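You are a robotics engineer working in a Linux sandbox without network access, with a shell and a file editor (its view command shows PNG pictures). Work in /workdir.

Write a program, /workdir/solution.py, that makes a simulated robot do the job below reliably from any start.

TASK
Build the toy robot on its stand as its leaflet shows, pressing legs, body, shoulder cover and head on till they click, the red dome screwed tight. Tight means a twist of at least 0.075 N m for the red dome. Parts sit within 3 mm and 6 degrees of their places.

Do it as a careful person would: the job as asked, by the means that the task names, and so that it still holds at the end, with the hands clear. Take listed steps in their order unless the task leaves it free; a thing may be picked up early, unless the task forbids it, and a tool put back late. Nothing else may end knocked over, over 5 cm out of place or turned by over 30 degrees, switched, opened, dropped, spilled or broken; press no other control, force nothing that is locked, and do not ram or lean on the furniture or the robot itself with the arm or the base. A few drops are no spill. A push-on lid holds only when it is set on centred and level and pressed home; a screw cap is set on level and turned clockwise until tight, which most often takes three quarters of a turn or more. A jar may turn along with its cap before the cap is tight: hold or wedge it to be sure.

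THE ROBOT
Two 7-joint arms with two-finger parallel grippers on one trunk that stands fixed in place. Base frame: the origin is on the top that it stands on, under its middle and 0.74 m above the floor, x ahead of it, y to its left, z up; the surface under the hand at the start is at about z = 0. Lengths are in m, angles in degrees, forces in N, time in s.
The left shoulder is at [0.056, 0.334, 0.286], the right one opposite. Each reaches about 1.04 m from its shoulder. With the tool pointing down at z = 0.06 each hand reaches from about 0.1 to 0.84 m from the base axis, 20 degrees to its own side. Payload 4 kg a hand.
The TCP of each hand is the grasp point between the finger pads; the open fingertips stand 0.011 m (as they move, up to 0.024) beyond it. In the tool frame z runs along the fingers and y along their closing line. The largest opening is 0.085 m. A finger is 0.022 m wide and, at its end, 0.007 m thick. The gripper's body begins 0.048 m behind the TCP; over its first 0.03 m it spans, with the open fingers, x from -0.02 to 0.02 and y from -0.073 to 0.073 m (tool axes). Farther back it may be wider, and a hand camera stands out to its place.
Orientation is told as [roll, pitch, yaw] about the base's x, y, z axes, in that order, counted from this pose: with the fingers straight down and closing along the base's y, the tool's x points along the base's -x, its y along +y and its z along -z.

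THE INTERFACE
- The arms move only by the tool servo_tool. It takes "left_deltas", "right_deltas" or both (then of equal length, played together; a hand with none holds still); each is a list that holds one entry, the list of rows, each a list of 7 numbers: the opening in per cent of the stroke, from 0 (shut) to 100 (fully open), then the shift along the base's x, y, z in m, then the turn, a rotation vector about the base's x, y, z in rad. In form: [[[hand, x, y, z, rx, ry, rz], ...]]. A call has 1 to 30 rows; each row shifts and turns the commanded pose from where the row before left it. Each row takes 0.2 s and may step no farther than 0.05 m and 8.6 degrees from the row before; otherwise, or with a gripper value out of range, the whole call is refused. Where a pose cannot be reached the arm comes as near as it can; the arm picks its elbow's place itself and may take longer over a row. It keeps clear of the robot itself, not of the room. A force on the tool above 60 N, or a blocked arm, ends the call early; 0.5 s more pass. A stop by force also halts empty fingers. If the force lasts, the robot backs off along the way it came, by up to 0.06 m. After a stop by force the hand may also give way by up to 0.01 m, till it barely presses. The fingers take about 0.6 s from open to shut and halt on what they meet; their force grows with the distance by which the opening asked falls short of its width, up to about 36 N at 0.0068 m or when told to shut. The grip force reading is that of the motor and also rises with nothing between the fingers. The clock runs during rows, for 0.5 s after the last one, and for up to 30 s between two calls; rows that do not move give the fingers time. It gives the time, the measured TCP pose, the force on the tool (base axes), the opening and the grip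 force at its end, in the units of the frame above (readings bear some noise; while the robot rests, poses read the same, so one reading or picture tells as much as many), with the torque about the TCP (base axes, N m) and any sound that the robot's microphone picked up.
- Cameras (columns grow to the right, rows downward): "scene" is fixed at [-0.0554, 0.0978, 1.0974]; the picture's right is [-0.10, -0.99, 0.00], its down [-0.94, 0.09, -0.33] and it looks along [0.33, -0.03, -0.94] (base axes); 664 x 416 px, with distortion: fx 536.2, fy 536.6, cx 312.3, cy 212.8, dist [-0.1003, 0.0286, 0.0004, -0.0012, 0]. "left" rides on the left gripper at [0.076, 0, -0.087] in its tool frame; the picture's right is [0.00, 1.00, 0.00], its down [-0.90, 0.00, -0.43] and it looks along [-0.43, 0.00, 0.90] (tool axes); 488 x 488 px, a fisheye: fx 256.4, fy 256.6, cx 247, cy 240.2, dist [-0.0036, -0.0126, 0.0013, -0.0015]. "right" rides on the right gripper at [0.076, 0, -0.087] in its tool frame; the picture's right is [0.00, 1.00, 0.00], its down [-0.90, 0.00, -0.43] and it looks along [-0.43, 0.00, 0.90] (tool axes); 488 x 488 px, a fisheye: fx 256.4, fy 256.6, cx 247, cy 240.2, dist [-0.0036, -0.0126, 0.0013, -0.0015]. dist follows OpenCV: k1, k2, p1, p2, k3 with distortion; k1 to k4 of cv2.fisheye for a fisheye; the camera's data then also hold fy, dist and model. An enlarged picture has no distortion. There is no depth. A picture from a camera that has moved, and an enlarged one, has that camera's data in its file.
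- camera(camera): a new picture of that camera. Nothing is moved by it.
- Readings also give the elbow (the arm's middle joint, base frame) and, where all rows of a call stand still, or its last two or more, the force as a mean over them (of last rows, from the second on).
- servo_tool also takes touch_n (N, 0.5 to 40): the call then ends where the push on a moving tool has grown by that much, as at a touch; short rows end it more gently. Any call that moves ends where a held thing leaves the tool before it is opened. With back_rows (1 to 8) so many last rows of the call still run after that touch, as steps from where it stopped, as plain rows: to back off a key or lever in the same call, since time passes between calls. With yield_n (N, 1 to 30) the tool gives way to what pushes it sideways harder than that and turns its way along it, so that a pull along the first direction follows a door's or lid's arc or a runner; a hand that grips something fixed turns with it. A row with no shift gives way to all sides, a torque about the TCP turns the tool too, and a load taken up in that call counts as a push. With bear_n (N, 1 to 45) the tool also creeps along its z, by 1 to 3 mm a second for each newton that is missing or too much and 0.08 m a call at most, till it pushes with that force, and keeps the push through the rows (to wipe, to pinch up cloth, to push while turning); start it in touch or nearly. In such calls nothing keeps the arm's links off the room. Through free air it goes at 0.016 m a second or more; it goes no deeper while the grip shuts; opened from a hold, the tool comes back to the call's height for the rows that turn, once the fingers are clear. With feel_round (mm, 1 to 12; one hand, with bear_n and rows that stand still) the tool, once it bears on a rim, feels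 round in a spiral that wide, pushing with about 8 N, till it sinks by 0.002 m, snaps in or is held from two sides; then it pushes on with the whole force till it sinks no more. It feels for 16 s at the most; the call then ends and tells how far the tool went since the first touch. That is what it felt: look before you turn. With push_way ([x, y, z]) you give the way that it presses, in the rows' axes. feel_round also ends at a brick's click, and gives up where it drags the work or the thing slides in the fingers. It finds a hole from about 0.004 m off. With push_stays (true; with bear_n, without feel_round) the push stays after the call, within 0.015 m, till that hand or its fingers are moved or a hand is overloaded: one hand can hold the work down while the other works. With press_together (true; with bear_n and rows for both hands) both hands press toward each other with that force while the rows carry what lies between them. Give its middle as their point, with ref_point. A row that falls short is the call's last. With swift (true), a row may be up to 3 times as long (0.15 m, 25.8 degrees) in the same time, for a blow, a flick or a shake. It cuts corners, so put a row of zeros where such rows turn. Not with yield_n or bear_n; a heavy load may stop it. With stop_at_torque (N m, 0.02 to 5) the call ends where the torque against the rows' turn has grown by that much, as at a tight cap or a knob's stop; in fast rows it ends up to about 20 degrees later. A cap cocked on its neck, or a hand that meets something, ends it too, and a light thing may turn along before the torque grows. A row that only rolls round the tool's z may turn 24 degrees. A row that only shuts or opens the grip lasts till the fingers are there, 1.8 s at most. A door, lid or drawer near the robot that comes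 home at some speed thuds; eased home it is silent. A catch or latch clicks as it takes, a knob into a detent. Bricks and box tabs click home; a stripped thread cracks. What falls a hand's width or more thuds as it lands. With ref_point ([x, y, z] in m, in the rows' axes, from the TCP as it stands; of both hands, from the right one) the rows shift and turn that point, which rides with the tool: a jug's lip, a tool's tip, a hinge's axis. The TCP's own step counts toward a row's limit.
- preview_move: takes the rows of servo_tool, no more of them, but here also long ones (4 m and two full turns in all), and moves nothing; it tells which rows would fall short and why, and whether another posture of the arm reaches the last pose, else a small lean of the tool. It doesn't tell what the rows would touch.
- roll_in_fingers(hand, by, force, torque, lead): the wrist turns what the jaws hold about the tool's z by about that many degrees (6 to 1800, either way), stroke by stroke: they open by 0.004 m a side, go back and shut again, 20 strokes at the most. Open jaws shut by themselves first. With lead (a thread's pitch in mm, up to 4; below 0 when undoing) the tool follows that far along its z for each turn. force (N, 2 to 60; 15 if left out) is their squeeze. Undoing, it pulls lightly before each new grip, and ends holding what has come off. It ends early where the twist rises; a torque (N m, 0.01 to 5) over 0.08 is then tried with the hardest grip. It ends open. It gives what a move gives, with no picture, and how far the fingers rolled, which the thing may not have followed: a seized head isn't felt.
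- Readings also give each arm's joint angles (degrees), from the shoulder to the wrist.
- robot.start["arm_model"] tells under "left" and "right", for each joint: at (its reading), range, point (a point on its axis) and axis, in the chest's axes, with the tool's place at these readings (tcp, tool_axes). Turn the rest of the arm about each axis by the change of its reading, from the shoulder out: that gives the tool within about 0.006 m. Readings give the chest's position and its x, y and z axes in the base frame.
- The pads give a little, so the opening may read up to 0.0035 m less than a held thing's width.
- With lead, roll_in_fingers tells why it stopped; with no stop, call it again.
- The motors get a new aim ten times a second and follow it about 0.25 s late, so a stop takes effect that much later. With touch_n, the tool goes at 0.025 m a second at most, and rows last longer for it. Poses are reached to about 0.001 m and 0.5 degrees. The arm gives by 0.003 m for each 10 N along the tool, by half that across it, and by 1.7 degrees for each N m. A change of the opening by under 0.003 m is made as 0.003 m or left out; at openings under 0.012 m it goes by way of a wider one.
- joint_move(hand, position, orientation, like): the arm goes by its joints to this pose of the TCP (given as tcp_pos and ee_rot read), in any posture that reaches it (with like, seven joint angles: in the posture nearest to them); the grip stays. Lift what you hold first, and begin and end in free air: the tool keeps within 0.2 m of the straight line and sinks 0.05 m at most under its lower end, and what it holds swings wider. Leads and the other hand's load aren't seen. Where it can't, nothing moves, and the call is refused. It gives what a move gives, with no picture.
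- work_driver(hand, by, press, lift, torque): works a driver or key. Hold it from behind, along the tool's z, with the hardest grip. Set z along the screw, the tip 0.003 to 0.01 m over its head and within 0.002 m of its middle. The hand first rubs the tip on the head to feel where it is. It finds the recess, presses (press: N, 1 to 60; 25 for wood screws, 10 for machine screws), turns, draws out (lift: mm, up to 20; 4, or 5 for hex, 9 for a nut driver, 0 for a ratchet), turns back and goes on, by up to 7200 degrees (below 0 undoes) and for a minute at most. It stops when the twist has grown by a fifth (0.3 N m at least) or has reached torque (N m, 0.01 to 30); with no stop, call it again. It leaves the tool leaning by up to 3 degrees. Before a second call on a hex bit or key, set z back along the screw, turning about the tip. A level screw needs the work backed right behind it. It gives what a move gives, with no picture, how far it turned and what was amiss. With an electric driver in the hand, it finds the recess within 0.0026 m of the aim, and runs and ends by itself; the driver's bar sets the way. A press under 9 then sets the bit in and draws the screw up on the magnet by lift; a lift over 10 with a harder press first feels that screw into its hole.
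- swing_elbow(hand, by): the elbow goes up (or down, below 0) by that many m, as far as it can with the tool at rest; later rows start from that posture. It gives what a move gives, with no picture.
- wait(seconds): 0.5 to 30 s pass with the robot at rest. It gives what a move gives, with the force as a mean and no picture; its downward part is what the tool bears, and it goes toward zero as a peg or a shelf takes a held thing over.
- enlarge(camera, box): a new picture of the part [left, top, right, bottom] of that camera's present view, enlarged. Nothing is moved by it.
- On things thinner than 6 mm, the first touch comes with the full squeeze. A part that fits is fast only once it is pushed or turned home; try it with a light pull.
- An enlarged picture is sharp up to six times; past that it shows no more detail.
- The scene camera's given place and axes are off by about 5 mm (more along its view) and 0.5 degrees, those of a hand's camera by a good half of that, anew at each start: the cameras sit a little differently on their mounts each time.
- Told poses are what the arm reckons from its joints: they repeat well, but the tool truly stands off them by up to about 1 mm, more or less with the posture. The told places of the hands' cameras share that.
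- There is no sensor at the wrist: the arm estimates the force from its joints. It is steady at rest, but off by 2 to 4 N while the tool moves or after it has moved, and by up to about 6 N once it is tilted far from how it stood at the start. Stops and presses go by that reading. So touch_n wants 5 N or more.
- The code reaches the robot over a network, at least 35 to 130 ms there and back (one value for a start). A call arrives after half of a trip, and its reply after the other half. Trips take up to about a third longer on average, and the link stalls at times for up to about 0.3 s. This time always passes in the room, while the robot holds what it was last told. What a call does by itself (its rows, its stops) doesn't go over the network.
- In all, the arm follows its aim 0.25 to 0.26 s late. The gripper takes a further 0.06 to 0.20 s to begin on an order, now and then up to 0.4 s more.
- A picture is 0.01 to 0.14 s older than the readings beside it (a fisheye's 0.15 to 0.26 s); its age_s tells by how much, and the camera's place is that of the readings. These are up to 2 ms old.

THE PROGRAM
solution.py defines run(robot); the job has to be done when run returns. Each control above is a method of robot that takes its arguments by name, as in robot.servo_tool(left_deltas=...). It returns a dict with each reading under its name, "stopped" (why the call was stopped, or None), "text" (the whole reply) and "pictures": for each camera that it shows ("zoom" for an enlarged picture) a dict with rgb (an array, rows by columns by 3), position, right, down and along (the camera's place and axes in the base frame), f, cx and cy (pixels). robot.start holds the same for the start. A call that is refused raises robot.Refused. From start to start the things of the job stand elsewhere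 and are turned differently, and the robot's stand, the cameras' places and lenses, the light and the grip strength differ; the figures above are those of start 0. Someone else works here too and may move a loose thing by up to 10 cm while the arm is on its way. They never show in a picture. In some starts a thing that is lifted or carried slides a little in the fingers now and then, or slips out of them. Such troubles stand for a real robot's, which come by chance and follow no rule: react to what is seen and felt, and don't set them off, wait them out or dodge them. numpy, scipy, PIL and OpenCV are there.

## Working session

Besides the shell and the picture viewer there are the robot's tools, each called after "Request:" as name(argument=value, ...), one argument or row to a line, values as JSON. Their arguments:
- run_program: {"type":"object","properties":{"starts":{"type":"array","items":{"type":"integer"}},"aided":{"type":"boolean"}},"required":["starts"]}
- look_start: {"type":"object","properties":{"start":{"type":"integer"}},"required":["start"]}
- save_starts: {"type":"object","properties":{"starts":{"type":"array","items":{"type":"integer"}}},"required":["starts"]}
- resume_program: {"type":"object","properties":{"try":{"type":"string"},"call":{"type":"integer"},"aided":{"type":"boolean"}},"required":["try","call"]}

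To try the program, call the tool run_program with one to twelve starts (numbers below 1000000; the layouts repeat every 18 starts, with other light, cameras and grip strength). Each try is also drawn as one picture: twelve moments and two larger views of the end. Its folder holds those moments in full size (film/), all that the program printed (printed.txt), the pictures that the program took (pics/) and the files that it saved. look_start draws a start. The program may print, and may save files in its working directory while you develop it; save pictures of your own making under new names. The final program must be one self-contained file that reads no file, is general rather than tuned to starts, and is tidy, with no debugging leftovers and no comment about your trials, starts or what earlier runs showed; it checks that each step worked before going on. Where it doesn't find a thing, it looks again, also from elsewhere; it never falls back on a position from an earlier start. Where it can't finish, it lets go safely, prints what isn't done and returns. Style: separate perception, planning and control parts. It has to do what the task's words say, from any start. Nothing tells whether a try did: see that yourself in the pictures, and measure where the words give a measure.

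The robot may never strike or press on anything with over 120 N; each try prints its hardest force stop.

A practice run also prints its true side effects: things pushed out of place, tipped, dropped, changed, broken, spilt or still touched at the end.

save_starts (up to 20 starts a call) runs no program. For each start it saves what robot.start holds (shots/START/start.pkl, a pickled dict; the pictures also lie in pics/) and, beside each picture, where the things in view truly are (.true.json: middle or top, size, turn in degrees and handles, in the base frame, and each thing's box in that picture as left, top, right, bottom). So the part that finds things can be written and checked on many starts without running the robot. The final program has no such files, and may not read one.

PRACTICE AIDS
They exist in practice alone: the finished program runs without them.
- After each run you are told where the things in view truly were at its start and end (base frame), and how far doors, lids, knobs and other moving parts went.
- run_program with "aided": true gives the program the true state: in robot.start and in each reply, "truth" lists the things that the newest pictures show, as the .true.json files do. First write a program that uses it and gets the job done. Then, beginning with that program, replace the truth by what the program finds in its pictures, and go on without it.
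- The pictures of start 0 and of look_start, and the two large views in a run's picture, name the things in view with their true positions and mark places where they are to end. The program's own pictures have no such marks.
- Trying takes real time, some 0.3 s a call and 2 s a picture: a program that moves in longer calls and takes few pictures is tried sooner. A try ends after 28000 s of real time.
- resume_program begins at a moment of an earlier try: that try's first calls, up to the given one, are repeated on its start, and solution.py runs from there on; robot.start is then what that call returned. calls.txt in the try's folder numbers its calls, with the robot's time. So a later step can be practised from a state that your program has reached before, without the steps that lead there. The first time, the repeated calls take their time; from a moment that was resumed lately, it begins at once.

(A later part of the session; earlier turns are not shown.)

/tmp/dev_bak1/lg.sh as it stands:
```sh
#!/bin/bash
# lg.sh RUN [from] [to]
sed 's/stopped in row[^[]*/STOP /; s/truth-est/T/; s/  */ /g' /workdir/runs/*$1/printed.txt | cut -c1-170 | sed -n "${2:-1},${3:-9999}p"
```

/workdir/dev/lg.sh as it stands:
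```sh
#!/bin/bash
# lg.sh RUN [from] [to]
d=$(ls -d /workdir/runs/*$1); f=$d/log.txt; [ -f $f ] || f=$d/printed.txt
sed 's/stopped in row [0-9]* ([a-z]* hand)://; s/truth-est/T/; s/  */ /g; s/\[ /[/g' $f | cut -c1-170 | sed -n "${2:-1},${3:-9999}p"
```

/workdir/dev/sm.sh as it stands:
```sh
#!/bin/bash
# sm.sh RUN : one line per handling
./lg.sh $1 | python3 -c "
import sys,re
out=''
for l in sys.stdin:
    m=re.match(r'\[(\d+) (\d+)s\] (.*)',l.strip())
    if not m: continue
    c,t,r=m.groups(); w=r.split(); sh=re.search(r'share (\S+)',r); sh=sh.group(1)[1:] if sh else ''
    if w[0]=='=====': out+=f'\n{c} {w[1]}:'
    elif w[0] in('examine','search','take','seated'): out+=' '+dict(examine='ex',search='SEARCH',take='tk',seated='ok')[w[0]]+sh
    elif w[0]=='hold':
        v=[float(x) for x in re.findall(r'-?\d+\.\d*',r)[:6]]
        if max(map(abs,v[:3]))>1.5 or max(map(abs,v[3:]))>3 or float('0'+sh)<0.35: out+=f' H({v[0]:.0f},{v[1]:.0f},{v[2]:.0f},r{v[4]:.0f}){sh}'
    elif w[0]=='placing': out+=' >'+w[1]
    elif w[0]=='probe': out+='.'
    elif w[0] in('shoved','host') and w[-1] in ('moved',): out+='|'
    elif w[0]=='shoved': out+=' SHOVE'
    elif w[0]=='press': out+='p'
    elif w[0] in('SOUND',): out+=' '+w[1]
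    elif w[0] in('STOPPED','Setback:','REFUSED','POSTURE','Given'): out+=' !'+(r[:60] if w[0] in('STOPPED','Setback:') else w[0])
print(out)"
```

Request:
run_program(
  starts=[108,109,110,115,124,26,29,30],
  aided=true,
)

```text
start 108: the program ran to its end; ended at 3123 s after 1946 calls; force stops 0; side effects: none; picture: runs/037_start108/film.png
truly, at the start (base frame, m): robot stand middle [0.259, 0.104, 0.009], turned -91.0 degrees; robot foot middle [0.194, 0.225, 0.018], turned -91.0 degrees; robot foot middle [0.305, 0.355, 0.021], turned 111.0 degrees; robot hip block middle [0.389, 0.227, 0.023], turned -87.0 degrees; green battery middle [0.464, 0.215, 0.025], turned -154.0 degrees; green battery middle [0.212, 0.322, 0.034], turned 119.0 degrees; robot chest panel middle [0.251, 0.517, 0.009], turned -172.0 degrees; robot arm middle [0.33, -0.204, 0.02], turned -85.0 degrees; robot arm middle [0.433, -0.328, 0.013], turned 111.0 degrees; robot collar middle [0.187, -0.258, 0.005], turned -131.0 degrees; robot antenna middle [0.418, -0.087, 0.037], turned -87.0 degrees; robot antenna middle [0.387, -0.159, 0.037], turned -87.0 degrees; robot leg middle [0.287, 0.299, 0.02], turned 11.0 degrees; robot leg middle [0.335, 0.5, 0.012], turned 62.0 degrees; robot body middle [0.453, 0.392, 0.03], turned -108.0 degrees; robot shoulder cover middle [0.189, -0.034, 0.025], turned -88.0 degrees
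truly, at the end (base frame, m): robot stand middle [0.259, 0.104, 0.009], turned -91.0 degrees; robot foot middle [0.26, 0.129, 0.024], turned -92.0 degrees; robot foot middle [0.258, 0.079, 0.024], turned -91.0 degrees; robot hip block middle [0.267, 0.104, 0.09], turned -91.0 degrees; green battery middle [0.275, 0.086, 0.145], turned -83.0 degrees; green battery middle [0.275, 0.121, 0.145], turned -160.0 degrees; robot chest panel middle [0.233, 0.104, 0.129], turned -91.0 degrees; robot arm middle [0.266, 0.05, 0.117], turned -91.0 degrees; robot arm middle [0.268, 0.158, 0.117], turned 89.0 degrees; robot antenna middle [0.268, 0.125, 0.24], turned 21.0 degrees; robot antenna middle [0.267, 0.083, 0.24], turned -152.0 degrees; robot leg middle [0.266, 0.079, 0.056], turned -1.0 degrees; robot leg middle [0.268, 0.129, 0.056], turned -2.0 degrees; robot body middle [0.264, 0.104, 0.129], turned -91.0 degrees; robot shoulder cover middle [0.267, 0.104, 0.177], turned -91.0 degrees; robot head middle [0.267, 0.104, 0.21], turned -92.0 degrees
Setback: the hip is not where it should be
Setback: the battery slipped out of the fingers
Setback: the panel slipped out of the fingers
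Setback: the arm slipped out of the fingers
END cpu 261 foot(-0,1,0 t0 y-1) foot(0,-1,0 t0 y0) leg(-0,-1,0 t0 y0) leg(-0,1,0 t0 y-1) hip(-0,-0,-0 t0 y0) body(-0,-0,0 t0 y0) battery(0,1,-0 t0) battery(0,1,-0 t0) panel(0,1,0 t2 y0) cover(-0,-0,-0 t0 y0) arm(-1,-0,0 t3 y0) arm(1,0,0 t3 y0) collar(-0,-0,-0 t0) antenna(1,1,-0 t1) antenna(-1,0,-0 t1)

start 109: the program ran to its end; ended at 3005 s after 2062 calls; force stops 0; side effects: none; picture: runs/037_start109/film.png
truly, at the start (base frame, m): robot stand middle [0.332, 0.549, 0.009], turned -120.0 degrees; robot foot middle [0.145, 0.7, 0.012], turned 40.0 degrees; robot foot middle [0.215, 0.779, 0.021], turned -31.0 degrees; robot hip block middle [0.336, 0.802, 0.023], turned 5.0 degrees; green battery middle [0.32, 0.849, 0.034], turned -143.0 degrees; green battery middle [0.466, 0.807, 0.007], turned -90.0 degrees; robot chest panel middle [0.173, 0.898, 0.009], turned 177.0 degrees; robot arm middle [0.485, 0.399, 0.025], turned -169.0 degrees; robot arm middle [0.281, 0.237, 0.02], turned -160.0 degrees; robot collar middle [0.307, 0.271, 0.014], turned 8.0 degrees; robot antenna middle [0.41, 0.375, 0.037], turned -90.0 degrees; robot antenna middle [0.375, 0.305, 0.037], turned -90.0 degrees; robot leg middle [0.282, 0.733, 0.02], turned 139.0 degrees; robot leg middle [0.467, 0.729, 0.011], turned -9.0 degrees; robot body middle [0.402, 0.899, 0.037], turned 8.0 degrees; robot shoulder cover middle [0.201, 0.395, 0.029], turned 7.0 degrees
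truly, at the end (base frame, m): robot stand middle [0.332, 0.549, 0.009], turned -120.0 degrees; robot foot middle [0.319, 0.528, 0.024], turned -121.0 degrees; robot foot middle [0.344, 0.571, 0.024], turned -120.0 degrees; robot hip block middle [0.338, 0.545, 0.09], turned -120.0 degrees; green battery middle [0.353, 0.557, 0.145], turned -69.0 degrees; green battery middle [0.336, 0.526, 0.145], turned -52.0 degrees; robot chest panel middle [0.308, 0.562, 0.129], turned -120.0 degrees; robot arm middle [0.312, 0.498, 0.117], turned -120.0 degrees; robot collar middle [0.338, 0.546, 0.181], turned -15.0 degrees; robot antenna middle [0.328, 0.527, 0.24], turned 154.0 degrees; robot antenna middle [0.35, 0.564, 0.24], turned 92.0 degrees; robot leg middle [0.326, 0.523, 0.056], turned -31.0 degrees; robot leg middle [0.351, 0.567, 0.056], turned 59.0 degrees; robot body middle [0.336, 0.547, 0.129], turned -120.0 degrees; robot shoulder cover middle [0.338, 0.545, 0.177], turned -120.0 degrees; robot head middle [0.338, 0.545, 0.21], turned -120.0 degrees
Setback: no battery was found that can be gripped
Setback: the antenna does not go in
Setback: the antenna is no longer where it was
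END cpu 259 foot(-0,-1,0 t0 y-1) foot(-0,-1,0 t0 y0) leg(1,-0,0 t0 y-1) leg(-0,-1,0 t0 y-1) hip(0,-1,-0 t0 y0) body(-0,-1,0 t0 y0) battery(0,-1,-0 t0) battery(0,-0,-0 t0) panel(1,-1,0 t2 y0) cover(0,-1,-0 t0 y0) arm(1,-1,0 t3 y0) arm(-1,0,0 t3 y0) collar(-0,-1,-0 t0) antenna(-1,-0,-0 t1) antenna(-0,0,-0 t1)

start 110: the program ran to its end; ended at 2740 s after 1697 calls; force stops 0; side effects: none; picture: runs/037_start110/film.png
truly, at the start (base frame, m): robot stand middle [0.325, 0.54, 0.009], turned -99.0 degrees; robot foot middle [0.096, 0.675, 0.012], turned 174.0 degrees; robot foot middle [0.188, 0.734, 0.017], turned -60.0 degrees; robot hip block middle [0.444, 0.732, 0.022], turned -115.0 degrees; green battery middle [0.457, 0.915, 0.025], turned 13.0 degrees; green battery middle [0.263, 0.765, 0.034], turned -32.0 degrees; robot chest panel middle [0.223, 0.966, 0.009], turned 12.0 degrees; robot arm middle [0.233, 0.175, 0.017], turned -37.0 degrees; robot arm middle [0.391, 0.166, 0.016], turned -146.0 degrees; robot collar middle [0.325, 0.327, 0.014], turned 172.0 degrees; robot antenna middle [0.41, 0.375, 0.037], turned -90.0 degrees; robot antenna middle [0.375, 0.305, 0.037], turned -90.0 degrees; robot leg middle [0.305, 0.735, 0.02], turned 125.0 degrees; robot leg middle [0.461, 0.857, 0.011], turned -78.0 degrees; robot body middle [0.392, 0.86, 0.044], turned -90.0 degrees; robot shoulder cover middle [0.25, 0.385, 0.03], turned -90.0 degrees
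truly, at the end (base frame, m): robot stand middle [0.325, 0.54, 0.009], turned -99.0 degrees; robot foot middle [0.32, 0.515, 0.024], turned -100.0 degrees; robot foot middle [0.329, 0.565, 0.024], turned -100.0 degrees; robot hip block middle [0.332, 0.539, 0.09], turned -99.0 degrees; green battery middle [0.343, 0.555, 0.145], turned -149.0 degrees; robot chest panel middle [0.298, 0.544, 0.129], turned -99.0 degrees; robot arm middle [0.324, 0.485, 0.117], turned -98.0 degrees; robot arm middle [0.341, 0.592, 0.117], turned 81.0 degrees; robot collar middle [0.333, 0.539, 0.181], turned 35.0 degrees; robot antenna middle [0.336, 0.559, 0.24], turned -109.0 degrees; robot antenna middle [0.329, 0.517, 0.24], turned 97.0 degrees; robot leg middle [0.328, 0.514, 0.056], turned -10.0 degrees; robot leg middle [0.337, 0.564, 0.056], turned -9.0 degrees; robot body middle [0.329, 0.539, 0.129], turned -99.0 degrees; robot shoulder cover middle [0.332, 0.539, 0.177], turned -99.0 degrees; robot head middle [0.332, 0.538, 0.21], turned -100.0 degrees
Setback: the body is no longer where it was
Setback: the panel does not sit in its place
END cpu 225 foot(0,-1,0 t0 y-1) foot(-0,0,0 t0 y-1) leg(0,-1,0 t0 y-1) leg(-1,0,0 t0 y0) hip(-0,-1,-0 t0 y0) body(0,-1,0 t0 y0) battery(1,-1,-0 t0) battery(-0,0,-0 t0) panel(0,-1,0 t2 y0) cover(-0,-1,-0 t0 y0) arm(-1,-0,0 t2 y1) arm(1,-0,0 t2 y0) collar(-0,0,-0 t0) antenna(1,-0,-0 t0) antenna(0,-0,-0 t0)

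start 115: the program ran to its end; ended at 2705 s after 1699 calls; force stops 0; side effects: none; picture: runs/037_start115/film.png
truly, at the start (base frame, m): robot stand middle [0.235, 0.5, 0.009], turned -90.0 degrees; robot foot middle [0.2, 0.645, 0.021], turned -90.0 degrees; robot foot middle [0.2, 0.705, 0.021], turned -90.0 degrees; robot hip block middle [0.365, 0.651, 0.023], turned -6.0 degrees; green battery middle [0.203, 0.769, 0.034], turned -162.0 degrees; green battery middle [0.32, 0.781, 0.034], turned -23.0 degrees; robot chest panel middle [0.126, 0.774, 0.009], turned -40.0 degrees; robot arm middle [0.308, 0.309, 0.023], turned -6.0 degrees; robot arm middle [0.374, 0.251, 0.02], turned -167.0 degrees; robot collar middle [0.331, 0.391, 0.012], turned 13.0 degrees; robot antenna middle [0.36, 0.325, 0.037], turned -90.0 degrees; robot antenna middle [0.325, 0.255, 0.037], turned -90.0 degrees; robot leg middle [0.293, 0.6, 0.021], turned 71.0 degrees; robot leg middle [0.361, 0.727, 0.02], turned -36.0 degrees; robot body middle [0.359, 0.878, 0.035], turned -21.0 degrees; robot shoulder cover middle [0.184, 0.364, 0.03], turned 29.0 degrees
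truly, at the end (base frame, m): robot stand middle [0.235, 0.5, 0.009], turned -90.0 degrees; robot foot middle [0.235, 0.525, 0.024], turned -90.0 degrees; robot foot middle [0.235, 0.475, 0.024], turned -90.0 degrees; robot hip block middle [0.244, 0.501, 0.09], turned 89.0 degrees; green battery middle [0.25, 0.484, 0.145], turned -127.0 degrees; green battery middle [0.251, 0.519, 0.145], turned -7.0 degrees; robot chest panel middle [0.209, 0.502, 0.129], turned -91.0 degrees; robot arm middle [0.243, 0.447, 0.117], turned -90.0 degrees; robot arm middle [0.244, 0.555, 0.117], turned 89.0 degrees; robot collar middle [0.244, 0.501, 0.181], turned 78.0 degrees; robot antenna middle [0.244, 0.479, 0.24], turned -133.0 degrees; robot antenna middle [0.244, 0.521, 0.24], turned 53.0 degrees; robot leg middle [0.243, 0.525, 0.056], turned 91.0 degrees; robot body middle [0.241, 0.501, 0.129], turned -91.0 degrees; robot shoulder cover middle [0.244, 0.501, 0.177], turned -91.0 degrees; robot head middle [0.244, 0.501, 0.21], turned -90.0 degrees
Setback: the body cannot be put anywhere
Setback: the body cannot be put anywhere
Setback: the body cannot be put anywhere
Setback: the body cannot be put anywhere
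Setback: there is no way to the cover
Setback: there is no way to the cover
Setback: there is no way to the cover
Setback: there is no way to the cover
END cpu 252 foot(0,0,0 t0 y0) foot(0,0,0 t0 y0) leg(0,0,0 t0 y-1) leg(0,0,0 t0 y1) hip(-1,1,-0 t0 y-1) body(-1,1,0 t0 y-1) battery(-2,0,-0 t0) battery(-2,1,-0 t0) panel(-2,1,0 t2 y-1) cover(-1,1,-0 t0 y-1) arm(-2,0,0 t3 y0) arm(0,1,0 t3 y-1) collar(-1,1,-0 t0) antenna(-1,1,-0 t1) antenna(1,1,-0 t1)

start 124: the program ran to its end; ended at 2925 s after 2007 calls; force stops 0; side effects: none; picture: runs/037_start124/film.png
truly, at the start (base frame, m): robot stand middle [0.299, 0.517, 0.009], turned 171.0 degrees; robot foot middle [0.142, 0.648, 0.018], turned 54.0 degrees; robot foot middle [0.214, 0.744, 0.021], turned -72.0 degrees; robot hip block middle [0.387, 0.674, 0.023], turned 16.0 degrees; green battery middle [0.346, 0.735, 0.034], turned -156.0 degrees; green battery middle [0.414, 0.789, 0.025], turned 160.0 degrees; robot chest panel middle [0.107, 0.829, 0.009], turned -117.0 degrees; robot arm middle [0.172, 0.231, 0.017], turned -66.0 degrees; robot arm middle [0.285, 0.321, 0.02], turned 137.0 degrees; robot collar middle [0.136, 0.137, 0.005], turned -169.0 degrees; robot antenna middle [0.373, 0.323, 0.037], turned -91.0 degrees; robot antenna middle [0.337, 0.253, 0.037], turned -91.0 degrees; robot leg middle [0.313, 0.642, 0.02], turned -70.0 degrees; robot leg middle [0.274, 0.77, 0.02], turned 0.0 degrees; robot body middle [0.392, 0.901, 0.029], turned 153.0 degrees; robot shoulder cover middle [0.203, 0.359, 0.03], turned -61.0 degrees
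truly, at the end (base frame, m): robot stand middle [0.299, 0.517, 0.009], turned 171.0 degrees; robot foot middle [0.274, 0.521, 0.024], turned 171.0 degrees; robot foot middle [0.324, 0.513, 0.024], turned 171.0 degrees; robot hip block middle [0.297, 0.51, 0.09], turned 172.0 degrees; green battery middle [0.314, 0.5, 0.145], turned -34.0 degrees; green battery middle [0.28, 0.506, 0.145], turned 144.0 degrees; robot chest panel middle [0.302, 0.544, 0.129], turned 172.0 degrees; robot arm middle [0.244, 0.517, 0.117], turned 172.0 degrees; robot arm middle [0.351, 0.502, 0.117], turned -7.0 degrees; robot collar middle [0.298, 0.51, 0.181], turned -15.0 degrees; robot antenna middle [0.275, 0.513, 0.239], turned 18.0 degrees; robot antenna middle [0.317, 0.507, 0.241], turned -37.0 degrees; robot leg middle [0.323, 0.505, 0.056], turned 81.0 degrees; robot leg middle [0.273, 0.513, 0.056], turned 81.0 degrees; robot body middle [0.298, 0.513, 0.129], turned 172.0 degrees; robot shoulder cover middle [0.297, 0.51, 0.177], turned 172.0 degrees
Setback: the foot is not where it should be
END cpu 247 foot(0,-0,0 t0 y0) foot(-0,0,0 t0 y0) leg(-1,0,0 t0 y0) leg(0,0,0 t0 y0) hip(1,-1,-0 t0 y1) body(0,-1,0 t0 y1) battery(0,-1,-0 t0) battery(-0,-1,-0 t0) panel(1,-1,0 t2 y1) cover(1,-1,-0 t0 y1) arm(-1,1,0 t2 y1) arm(1,-1,0 t2 y2) collar(-0,-1,-0 t0) antenna(1,-0,-1 t2) antenna(2,-1,1 t2)

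start 26: the program ran to its end; ended at 2955 s after 1789 calls; force stops 0; side effects: none; picture: runs/037_start26/film.png
truly, at the start (base frame, m): robot stand middle [0.286, 0.49, 0.009], turned 11.0 degrees; robot foot middle [0.065, 0.651, 0.012], turned -44.0 degrees; robot foot middle [0.163, 0.711, 0.021], turned -46.0 degrees; robot hip block middle [0.395, 0.648, 0.022], turned 45.0 degrees; green battery middle [0.402, 0.812, 0.025], turned -29.0 degrees; green battery middle [0.36, 0.72, 0.034], turned -161.0 degrees; robot chest panel middle [0.119, 0.841, 0.009], turned -84.0 degrees; robot arm middle [0.321, 0.185, 0.02], turned 148.0 degrees; robot arm middle [0.264, 0.222, 0.02], turned -82.0 degrees; robot collar middle [0.389, 0.258, 0.014], turned -137.0 degrees; robot antenna middle [0.36, 0.326, 0.037], turned -89.0 degrees; robot antenna middle [0.327, 0.255, 0.037], turned -89.0 degrees; robot leg middle [0.31, 0.603, 0.014], turned -90.0 degrees; robot leg middle [0.263, 0.735, 0.02], turned 40.0 degrees; robot body middle [0.331, 0.846, 0.037], turned 120.0 degrees; robot shoulder cover middle [0.139, 0.501, 0.021], turned -110.0 degrees
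truly, at the end (base frame, m): robot stand middle [0.287, 0.49, 0.009], turned 11.0 degrees; robot foot middle [0.262, 0.485, 0.024], turned 11.0 degrees; robot foot middle [0.311, 0.494, 0.024], turned 11.0 degrees; robot hip block middle [0.284, 0.498, 0.09], turned -169.0 degrees; green battery middle [0.266, 0.501, 0.145], turned -17.0 degrees; green battery middle [0.301, 0.508, 0.145], turned 160.0 degrees; robot chest panel middle [0.292, 0.464, 0.129], turned 11.0 degrees; robot arm middle [0.231, 0.487, 0.117], turned -169.0 degrees; robot arm middle [0.337, 0.509, 0.117], turned 11.0 degrees; robot collar middle [0.284, 0.498, 0.181], turned -4.0 degrees; robot antenna middle [0.262, 0.494, 0.24], turned 148.0 degrees; robot antenna middle [0.304, 0.503, 0.24], turned -105.0 degrees; robot leg middle [0.31, 0.502, 0.056], turned 11.0 degrees; robot leg middle [0.26, 0.493, 0.056], turned 101.0 degrees; robot body middle [0.285, 0.495, 0.129], turned 11.0 degrees; robot shoulder cover middle [0.284, 0.498, 0.177], turned 11.0 degrees
Setback: the head slipped out of the fingers
END cpu 265 foot(-0,-0,-0 t0 y0) foot(-1,-1,-0 t0 y0) leg(-0,-1,-0 t0 y0) leg(-1,0,-0 t0 y0) hip(-1,0,-0 t0 y0) body(-1,0,-0 t0 y0) battery(-1,-0,-0 t0) battery(-0,-0,-0 t0) panel(-0,0,-0 t2 y0) cover(-1,0,-0 t0 y0) arm(-0,-0,-0 t3 y0) arm(-2,1,-0 t3 y0) collar(-1,0,-0 t0) antenna(-2,1,-0 t1) antenna(-3,2,-0 t1)

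start 29: the program ran to its end; ended at 3452 s after 2135 calls; force stops 0; side effects: none; picture: runs/037_start29/film.png
truly, at the start (base frame, m): robot stand middle [0.329, 0.544, 0.009], turned 12.0 degrees; robot foot middle [0.259, 0.655, 0.019], turned -126.0 degrees; robot foot middle [0.189, 0.759, 0.017], turned 73.0 degrees; robot hip block middle [0.458, 0.677, 0.02], turned 176.0 degrees; green battery middle [0.302, 0.758, 0.034], turned -93.0 degrees; green battery middle [0.477, 0.797, 0.007], turned -90.0 degrees; robot chest panel middle [0.161, 0.88, 0.009], turned 116.0 degrees; robot arm middle [0.342, 0.176, 0.017], turned -9.0 degrees; robot arm middle [0.387, 0.462, 0.011], turned -88.0 degrees; robot collar middle [0.214, 0.307, 0.014], turned 67.0 degrees; robot antenna middle [0.41, 0.375, 0.037], turned -90.0 degrees; robot antenna middle [0.375, 0.305, 0.037], turned -90.0 degrees; robot leg middle [0.345, 0.644, 0.011], turned -84.0 degrees; robot leg middle [0.267, 0.816, 0.02], turned 20.0 degrees; robot body middle [0.429, 0.934, 0.033], turned 40.0 degrees; robot shoulder cover middle [0.25, 0.385, 0.03], turned -90.0 degrees
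truly, at the end (base frame, m): robot stand middle [0.329, 0.544, 0.009], turned 12.0 degrees; robot foot middle [0.353, 0.548, 0.024], turned 12.0 degrees; robot foot middle [0.304, 0.538, 0.024], turned 11.0 degrees; robot hip block middle [0.327, 0.55, 0.09], turned 12.0 degrees; green battery middle [0.309, 0.554, 0.145], turned 129.0 degrees; green battery middle [0.344, 0.561, 0.145], turned 97.0 degrees; robot chest panel middle [0.335, 0.517, 0.129], turned 12.0 degrees; robot arm middle [0.381, 0.562, 0.117], turned 13.0 degrees; robot arm middle [0.275, 0.539, 0.117], turned -168.0 degrees; robot collar middle [0.328, 0.55, 0.181], turned 167.0 degrees; robot antenna middle [0.347, 0.555, 0.24], turned -7.0 degrees; robot antenna middle [0.305, 0.547, 0.24], turned -6.0 degrees; robot leg middle [0.303, 0.546, 0.056], turned -169.0 degrees; robot leg middle [0.351, 0.556, 0.056], turned 12.0 degrees; robot body middle [0.328, 0.548, 0.129], turned 12.0 degrees; robot shoulder cover middle [0.327, 0.55, 0.177], turned 12.0 degrees
Setback: the leg slipped out of the fingers
Setback: the body slid in the fingers
Setback: the panel slid in the fingers
Setback: the dome slipped out of the fingers
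Setback: the dome slipped out of the fingers
END cpu 287 foot(-1,-1,0 t0 y0) foot(-1,-1,0 t0 y-1) leg(-0,-1,0 t0 y-1) leg(-1,-1,0 t0 y0) hip(-1,-2,0 t0 y0) body(-0,-1,0 t0 y0) battery(0,-1,0 t0) battery(1,-1,0 t0) panel(0,-1,0 t2 y0) cover(-1,-2,0 t0 y0) arm(-1,-1,0 t2 y1) arm(1,-2,0 t3 y0) collar(0,-2,0 t0) antenna(-2,-1,0 t1) antenna(-1,-0,0 t1)

start 30: the program ran to its end; ended at 2998 s after 2064 calls; force stops 0; side effects: none; picture: runs/037_start30/film.png
truly, at the start (base frame, m): robot stand middle [0.362, 0.55, 0.009], turned -152.0 degrees; robot foot middle [0.284, 0.698, 0.021], turned -35.0 degrees; robot foot middle [0.183, 0.795, 0.017], turned -51.0 degrees; robot hip block middle [0.384, 0.712, 0.023], turned 109.0 degrees; green battery middle [0.46, 0.798, 0.025], turned 53.0 degrees; green battery middle [0.289, 0.754, 0.034], turned 116.0 degrees; robot chest panel middle [0.218, 0.956, 0.006], turned 26.0 degrees; robot arm middle [0.442, 0.161, 0.013], turned 126.0 degrees; robot arm middle [0.329, 0.276, 0.02], turned 53.0 degrees; robot collar middle [0.217, 0.269, 0.014], turned -111.0 degrees; robot antenna middle [0.41, 0.375, 0.037], turned -90.0 degrees; robot antenna middle [0.375, 0.305, 0.037], turned -90.0 degrees; robot leg middle [0.456, 0.715, 0.015], turned 0.0 degrees; robot leg middle [0.326, 0.797, 0.02], turned 18.0 degrees; robot body middle [0.458, 0.905, 0.033], turned 39.0 degrees; robot shoulder cover middle [0.199, 0.412, 0.028], turned 58.0 degrees
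truly, at the end (base frame, m): robot stand middle [0.362, 0.55, 0.009], turned -152.0 degrees; robot foot middle [0.384, 0.562, 0.024], turned -152.0 degrees; robot foot middle [0.34, 0.539, 0.024], turned -152.0 degrees; robot hip block middle [0.366, 0.543, 0.09], turned 28.0 degrees; green battery middle [0.353, 0.529, 0.145], turned -88.0 degrees; green battery middle [0.384, 0.546, 0.145], turned 96.0 degrees; robot chest panel middle [0.349, 0.574, 0.129], turned -152.0 degrees; robot arm middle [0.414, 0.57, 0.117], turned 32.0 degrees; robot arm middle [0.318, 0.517, 0.117], turned -151.0 degrees; robot collar middle [0.365, 0.544, 0.181], turned -16.0 degrees; robot antenna middle [0.384, 0.553, 0.24], turned -32.0 degrees; robot antenna middle [0.346, 0.534, 0.24], turned 145.0 degrees; robot leg middle [0.388, 0.554, 0.056], turned -62.0 degrees; robot leg middle [0.344, 0.531, 0.056], turned 118.0 degrees; robot body middle [0.364, 0.546, 0.129], turned -152.0 degrees; robot shoulder cover middle [0.366, 0.543, 0.177], turned -151.0 degrees
Setback: the leg does not go in
Setback: the arm slipped out of the fingers
Setback: the head slid in the fingers
END cpu 253 foot(-0,-0,-0 t0 y0) foot(-0,-1,-0 t0 y0) leg(0,1,-0 t0 y0) leg(-0,0,-0 t0 y0) hip(-0,0,-0 t0 y0) body(0,-1,-0 t0 y0) battery(0,-1,-0 t0) battery(-0,-1,-0 t0) panel(0,-1,-0 t2 y0) cover(-0,0,-0 t0 y1) arm(-0,-1,-0 t1 y4) arm(-1,0,-0 t2 y1) collar(0,-1,-0 t0) antenna(1,-0,-0 t0) antenna(-0,-1,-0 t0)
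```

```bash
cd /workdir/dev; grep -h "=====" ../runs/037_start108/log.txt | sed -n '1p;$p'; for s in 108 109 110 115 124; do echo == $s; ./sm.sh 037_start$s | grep -v "^[0-9]* [a-z]*: ex.[0-9]* tk.[0-9]* >[a-z]*\.\{0,3\}p\?\( snapp\)\?\( ok.[0-9]*\)\?$"; done;  ./lg.sh 037_start124 | tail -62 | grep -v "follow\|hold"
```

```text
[133 210s] ===== foot cpu 33 rss 566
[1897 3041s] ===== stand cpu 253 rss 618
== 108

190 foot: ex.75 tk.71 H(-2,1,-1,r-0).63 !REFUSED >stand H(1,-1,1,r4).91.. ok.73
539 body: ex.71 tk.72 >hip !REFUSED >table !Setback: the hip is not where it should be
628 body: ex.56 ok.69
779 battery: ex.64 tk.66 !STOPPED the held thing left the tool; the commanded pose is  !Setback: the battery slipped out of the fingers
806 battery: ex.52 ok.69
821 battery: SEARCH.62 ex.64 tk.69 >table H(1,2,1,r-0).95
943 panel: ex.75 tk.82 !REFUSED !STOPPED stopped (left hand): the held thing left the tool; t !Setback: the panel slipped out of the fingers
981 panel: ex.43 ok.72 ok.69
1004 panel: SEARCH.41 ex.69 tk.69 >table
1223 arm: ex.67 tk.65 !REFUSED >post.... !STOPPED the held thing left the tool; the commanded pose is  !Setback: the arm slipped out of the fingers
1338 arm: ex.46
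1345 arm: ex.67 tk.66 >body H(0,-2,0,r0).89. ok.69
1562 collar: ex.68 tk.69 >cover H(-0,-2,-0,r-0).97. ok.64
1687 dome: ex.62 tk.69 >head. !STOPPED the twist at the wrist rose to the torque asked for  !STOPPED the twist at the wrist rose to the torque asked for  ok.69 tk.75
1897 stand: ex.44 ok.69 ok.67 ok.64 ok.62
== 109

579 battery: ex.29 SEARCH.38 ex.31 SEARCH.30 ex.34 SEARCH.29 ex.31 !Setback: no battery was found that can be gripped
773 battery: SEARCH.53 ex.71 tk.70 >body. ok.73
890 panel: ex.61 tk.77 >body H(-0,2,-0,r-0).60. ok.69
951 cover: ex.71 tk.75 !REFUSED >body H(0,2,0,r0).98. snapp ok.69
1250 arm: ex.67 tk.68 >body H(0,0,-4,r-2).83...p ok.67
1465 dome: ex.59 tk.57 >head. !STOPPED the twist at the wrist rose to the torque asked for  !STOPPED the twist at the wrist rose to the torque asked for  ok.67 tk.75
1558 antenna: ex.42 tk.32 H(0,1,0,r0).25 >head... H(-0,-0,-0,r-0).23......... >table !Setback: the antenna does not go in
1796 antenna: ex.44 ok.63 ok.61
1824 antenna: ex.41 tk.24 !Setback: the antenna is no longer where it was
1966 stand: ex.43 ok.61 ok.64 ok.58 ok.44
2010 antenna: ex.50
2018 stand: ex.45 ok.60 ok.65 ok.54 ok.45
== 110

496 body: ex.67 tk.01 !Setback: the body is no longer where it was
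515 body: ex.03 SEARCH.59 ex.64 tk.68 >hip. snapp ok.71
726 panel: ex.74 tk.65 >body. thud, ok.09 !Setback: the panel does not sit in its place
795 panel: ex.19 SEARCH.50 ex.72 tk.76 >body. ok.59
1327 head: ex.63 tk.61 >cover H(-1,-0,2,r-1).91. snapp ok.68
1432 dome: ex.61 tk.62 >head. !STOPPED the twist at the wrist rose to the torque asked for  !STOPPED the twist at the wrist rose to the torque asked for  ok.66 tk.69
1533 antenna: ex.59 tk.58 >head H(-0,-0,-0,r-0).28. ok.59
1650 stand: ex.35 ok.63 ok.63 ok.54 ok.61
== 115

310 leg: ex.71 tk.75 !REFUSED >foot. snapp ok.72
452 body: ex.71 tk.73 !REFUSED !REFUSED !REFUSED !REFUSED !REFUSED !REFUSED !REFUSED !REFUSED !Setback: the body cannot be put anywhere !REFUSED !REFUSED !REFUSED !REFUSED !Setback: the body cannot be put anywhere !REFUSED !REFUSED !REFUSED !REFUSED !Setback: the body cannot be put anywhere !Setback: the body cannot be put anywhere
767 cover: ex.71 !Setback: there is no way to the cover
776 cover: ex.71 !Setback: there is no way to the cover
785 cover: ex.72 !Setback: there is no way to the cover
794 cover: ex.72 !Setback: there is no way to the cover
1108 arm: ex.74 tk.66 >post......
1428 dome: ex.57 tk.60 >head. !STOPPED the twist at the wrist rose to the torque asked for  !STOPPED the twist at the wrist rose to the torque asked for  ok.64 tk.74
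1645 stand: ex.42 ok.63 ok.67 ok.62 ok.63
== 124

130 foot: ex.69 tk.72 >stand...... ok.71
322 leg: ex.62 tk.70 >foot H(-0,-2,-0,r0).66 >table H(0,2,0,r0).95 !Setback: the foot is not where it should be
376 leg: ex.64 ok.66 ok.69
531 leg: ex.74 tk.71 >foot H(0,2,0,r0).83. snapp ok.72
593 hip: ex.72 tk.68 >leg H(1,-2,0,r-1).97. ok.65
887 panel: ex.68 tk.76 >slot H(0,2,0,r-0).97...
1432 collar: ex.66 tk.57 >cover H(0,2,0,r-0).92. ok.70
1569 dome: ex.59 tk.60 >head. !STOPPED the twist at the wrist rose to the torque asked for  !STOPPED the twist at the wrist rose to the torque asked for  ok.67 tk.71
1673 antenna: ex.50 tk.62 >head...... ok.54
1809 antenna: ex.56 tk.65 !REFUSED !REFUSED >head H(2,-0,-3,r-0).78......p ok.63
1957 stand: ex.35 ok.52 ok.61 ok.56 ok.49
[1797 2647s] probe [-0.6 0.6] [-0.01 0.87 -0.26] entry 12.0 shown 0.64
[1809 2658s] seated antenna 206 3 [0.21 0.46 -0.2 ] [0.23 1.71 -0.09] share 0.54 T [-0.44 -0.34 0.22] tilt 2 yaw -37.0
[1809 2658s] ===== antenna cpu 229 rss 526
[1817 2676s] examine antenna 207 2 [-0.7 1.01 -0.73] [-0.22 2.5 -146.58] share 0.56 T [-0.52 -2.17 0.5 ] tilt 0 yaw -91.0
[1828 2689s] take antenna 208 3 [0.81 -0.74 0.59] [-1.74 -1.06 -0. ] share 0.65 T [-1.32 -1.43 -0.1 ] tilt 0 yaw -91.0 left tilt 14 w 12
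[1833 2696s] gripped 0.012 0.012 [-0.01 -0.05 -0.29] [0.37 0.01 0.42]
[1838 2706s] REFUSED [24. 5. 71. 104. -18. 92. -70.] [64. 18. 143. 103. -26. 91. -91.] [0.27 0.51 0.39] it found no way there; nothing moved
[1839 2708s] trace [-0.04 -0.29 -0.14] [-6. -1. -8. -0. 1. -1. -2.]
[1840 2710s] trace [-0.45 0.84 -0.16] [-11. -5. -16. -0. 3. -2. -6.]
[1841 2711s] trace [0.11 -1.25 0.14] [-14. -11. -27. 0. 8. -5. -15.]
[1841 2711s] REFUSED [26. -2. 72. 104. -13. 86. -93.] [63. 16. 144. 86. -25. 106. -97.] [0.27 0.51 0.48] it found no way there; nothing moved
[1842 2713s] trace [0.37 0.65 0.47] [-6. 0. -6. -0. -0. 0. 0.]
[1843 2715s] trace [-0.48 0.79 -0.51] [-12. -1. -13. -0. 1. -0. -2.]
[1844 2717s] trace [0.41 -0.95 0.73] [-15. -4. -22. -0. 4. -2. -7.]
[1845 2719s] trace [-0.28 0.06 -0.61] [-19. -9. -32. 0. 7. -4. -13.]
[1847 2723s] placing head [277.36 513.54 214.99] drop 0 tilt 15
[1857 2731s] host head 211 2 [-0.73 0.43 0.1 ] [-0.23 0.33 0. ] share 0.70
[1860 2734s] host head 213 3 [-0. -0.02 -0.04] [0.02 -0.01 0.06] share 0.69
[1864 2739s] probe [-0. -0.] [0.24 -0.02 13.97] entry 12.0 shown 0.63
[1870 2743s] backed off 15.96984169878777 59.078224754332986
[1877 2749s] probe [-0.8 0.2] [-1.06 0.88 13.87] entry 12.0 shown 0.63
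[1883 2753s] backed off 24.682364136188504 55.22504899698212
[1890 2759s] probe [1. -0.2] [1.44 0.58 13.87] entry 12.0 shown 0.63
[1896 2763s] backed off 26.094935461781475 55.051202529785115
[1903 2769s] probe [-0.4 -0.6] [-0.46 0.48 13.97] entry 12.0 shown 0.63
[1909 2773s] backed off 25.005811770057843 55.44268110086626
[1921 2783s] host head 218 2 [-1.19 0.26 0.33] [-0.45 -2.38 -0.24] share 0.69
[1924 2786s] host head 220 3 [0.03 -0.03 -0.01] [0.02 -0.12 0.04] share 0.67
[1928 2790s] probe [0.4 0.6] [0.39 0.76 14.38] entry 12.0 shown 0.61
[1934 2794s] backed off 12.242849461978897 58.33080260091843
[1941 2802s] probe [-1.6 -0. ] [-1.61 0.36 2.38] entry 12.0 shown 0.61
[1942 2805s] press 14.0 [-3.6 -3.4 13.2] [0.26 -0.44 -0.14]
[1943 2806s] eased [0.1 -0.4 0. ] [-3.3 -3.5 6.7] -1.3
[1944 2807s] eased [-0.3 -0.7 0. ] [-2.3 -3. 3.9] -1.3
[1945 2808s] eased [0. -1.5 0.3] [-2.9 -2.8 0.4] -1.3
[1957 2819s] seated antenna 222 3 [-0.28 -0.05 -0.6 ] [-0.25 -1.77 -0.01] share 0.63 T [0.41 -1.36 -0.91] tilt 2 yaw 18.0
[1957 2819s] ===== stand cpu 237 rss 526
[1965 2839s] examine toy 223 2 [-0.24 -0.02 -0. ] [-0. -0. 0.3] share 0.35
[1974 2858s] seated arm 224 2 [-1.04 0.83 -0.5 ] [0.11 -1.43 0.32] share 0.52 T [-0.61 -1.3 -0.36] tilt 2 yaw -7.0
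[1985 2880s] seated arm 225 2 [-1.53 -0.9 -0.43] [-0.11 0.89 0.44] share 0.61 T [0.09 -1.03 -0.34] tilt 2 yaw 172.0
[1995 2903s] seated antenna 226 2 [-2.52 -0.01 0.97] [-0.77 -3.47 0.18] share 0.56 T [-0.73 -0.42 0.25] tilt 2 yaw -37.0
[2003 2916s] seated antenna 227 2 [0.81 -1.01 -0.51] [-3.01 0.53 0.68] share 0.49 T [-0.17 -0.2 -0.41] tilt 2 yaw 18.0
[2005 2925s] END cpu 247 foot(0,-0,0 t0 y0) foot(-0,0,0 t0 y0) leg(-1,0,0 t0 y0) leg(0,0,0 t0 y0) hip(1,-1,-0 t0 y1) body(0,-1,0 t0 y1) battery(0,-1,-0 t0) battery(-0,-1,
```

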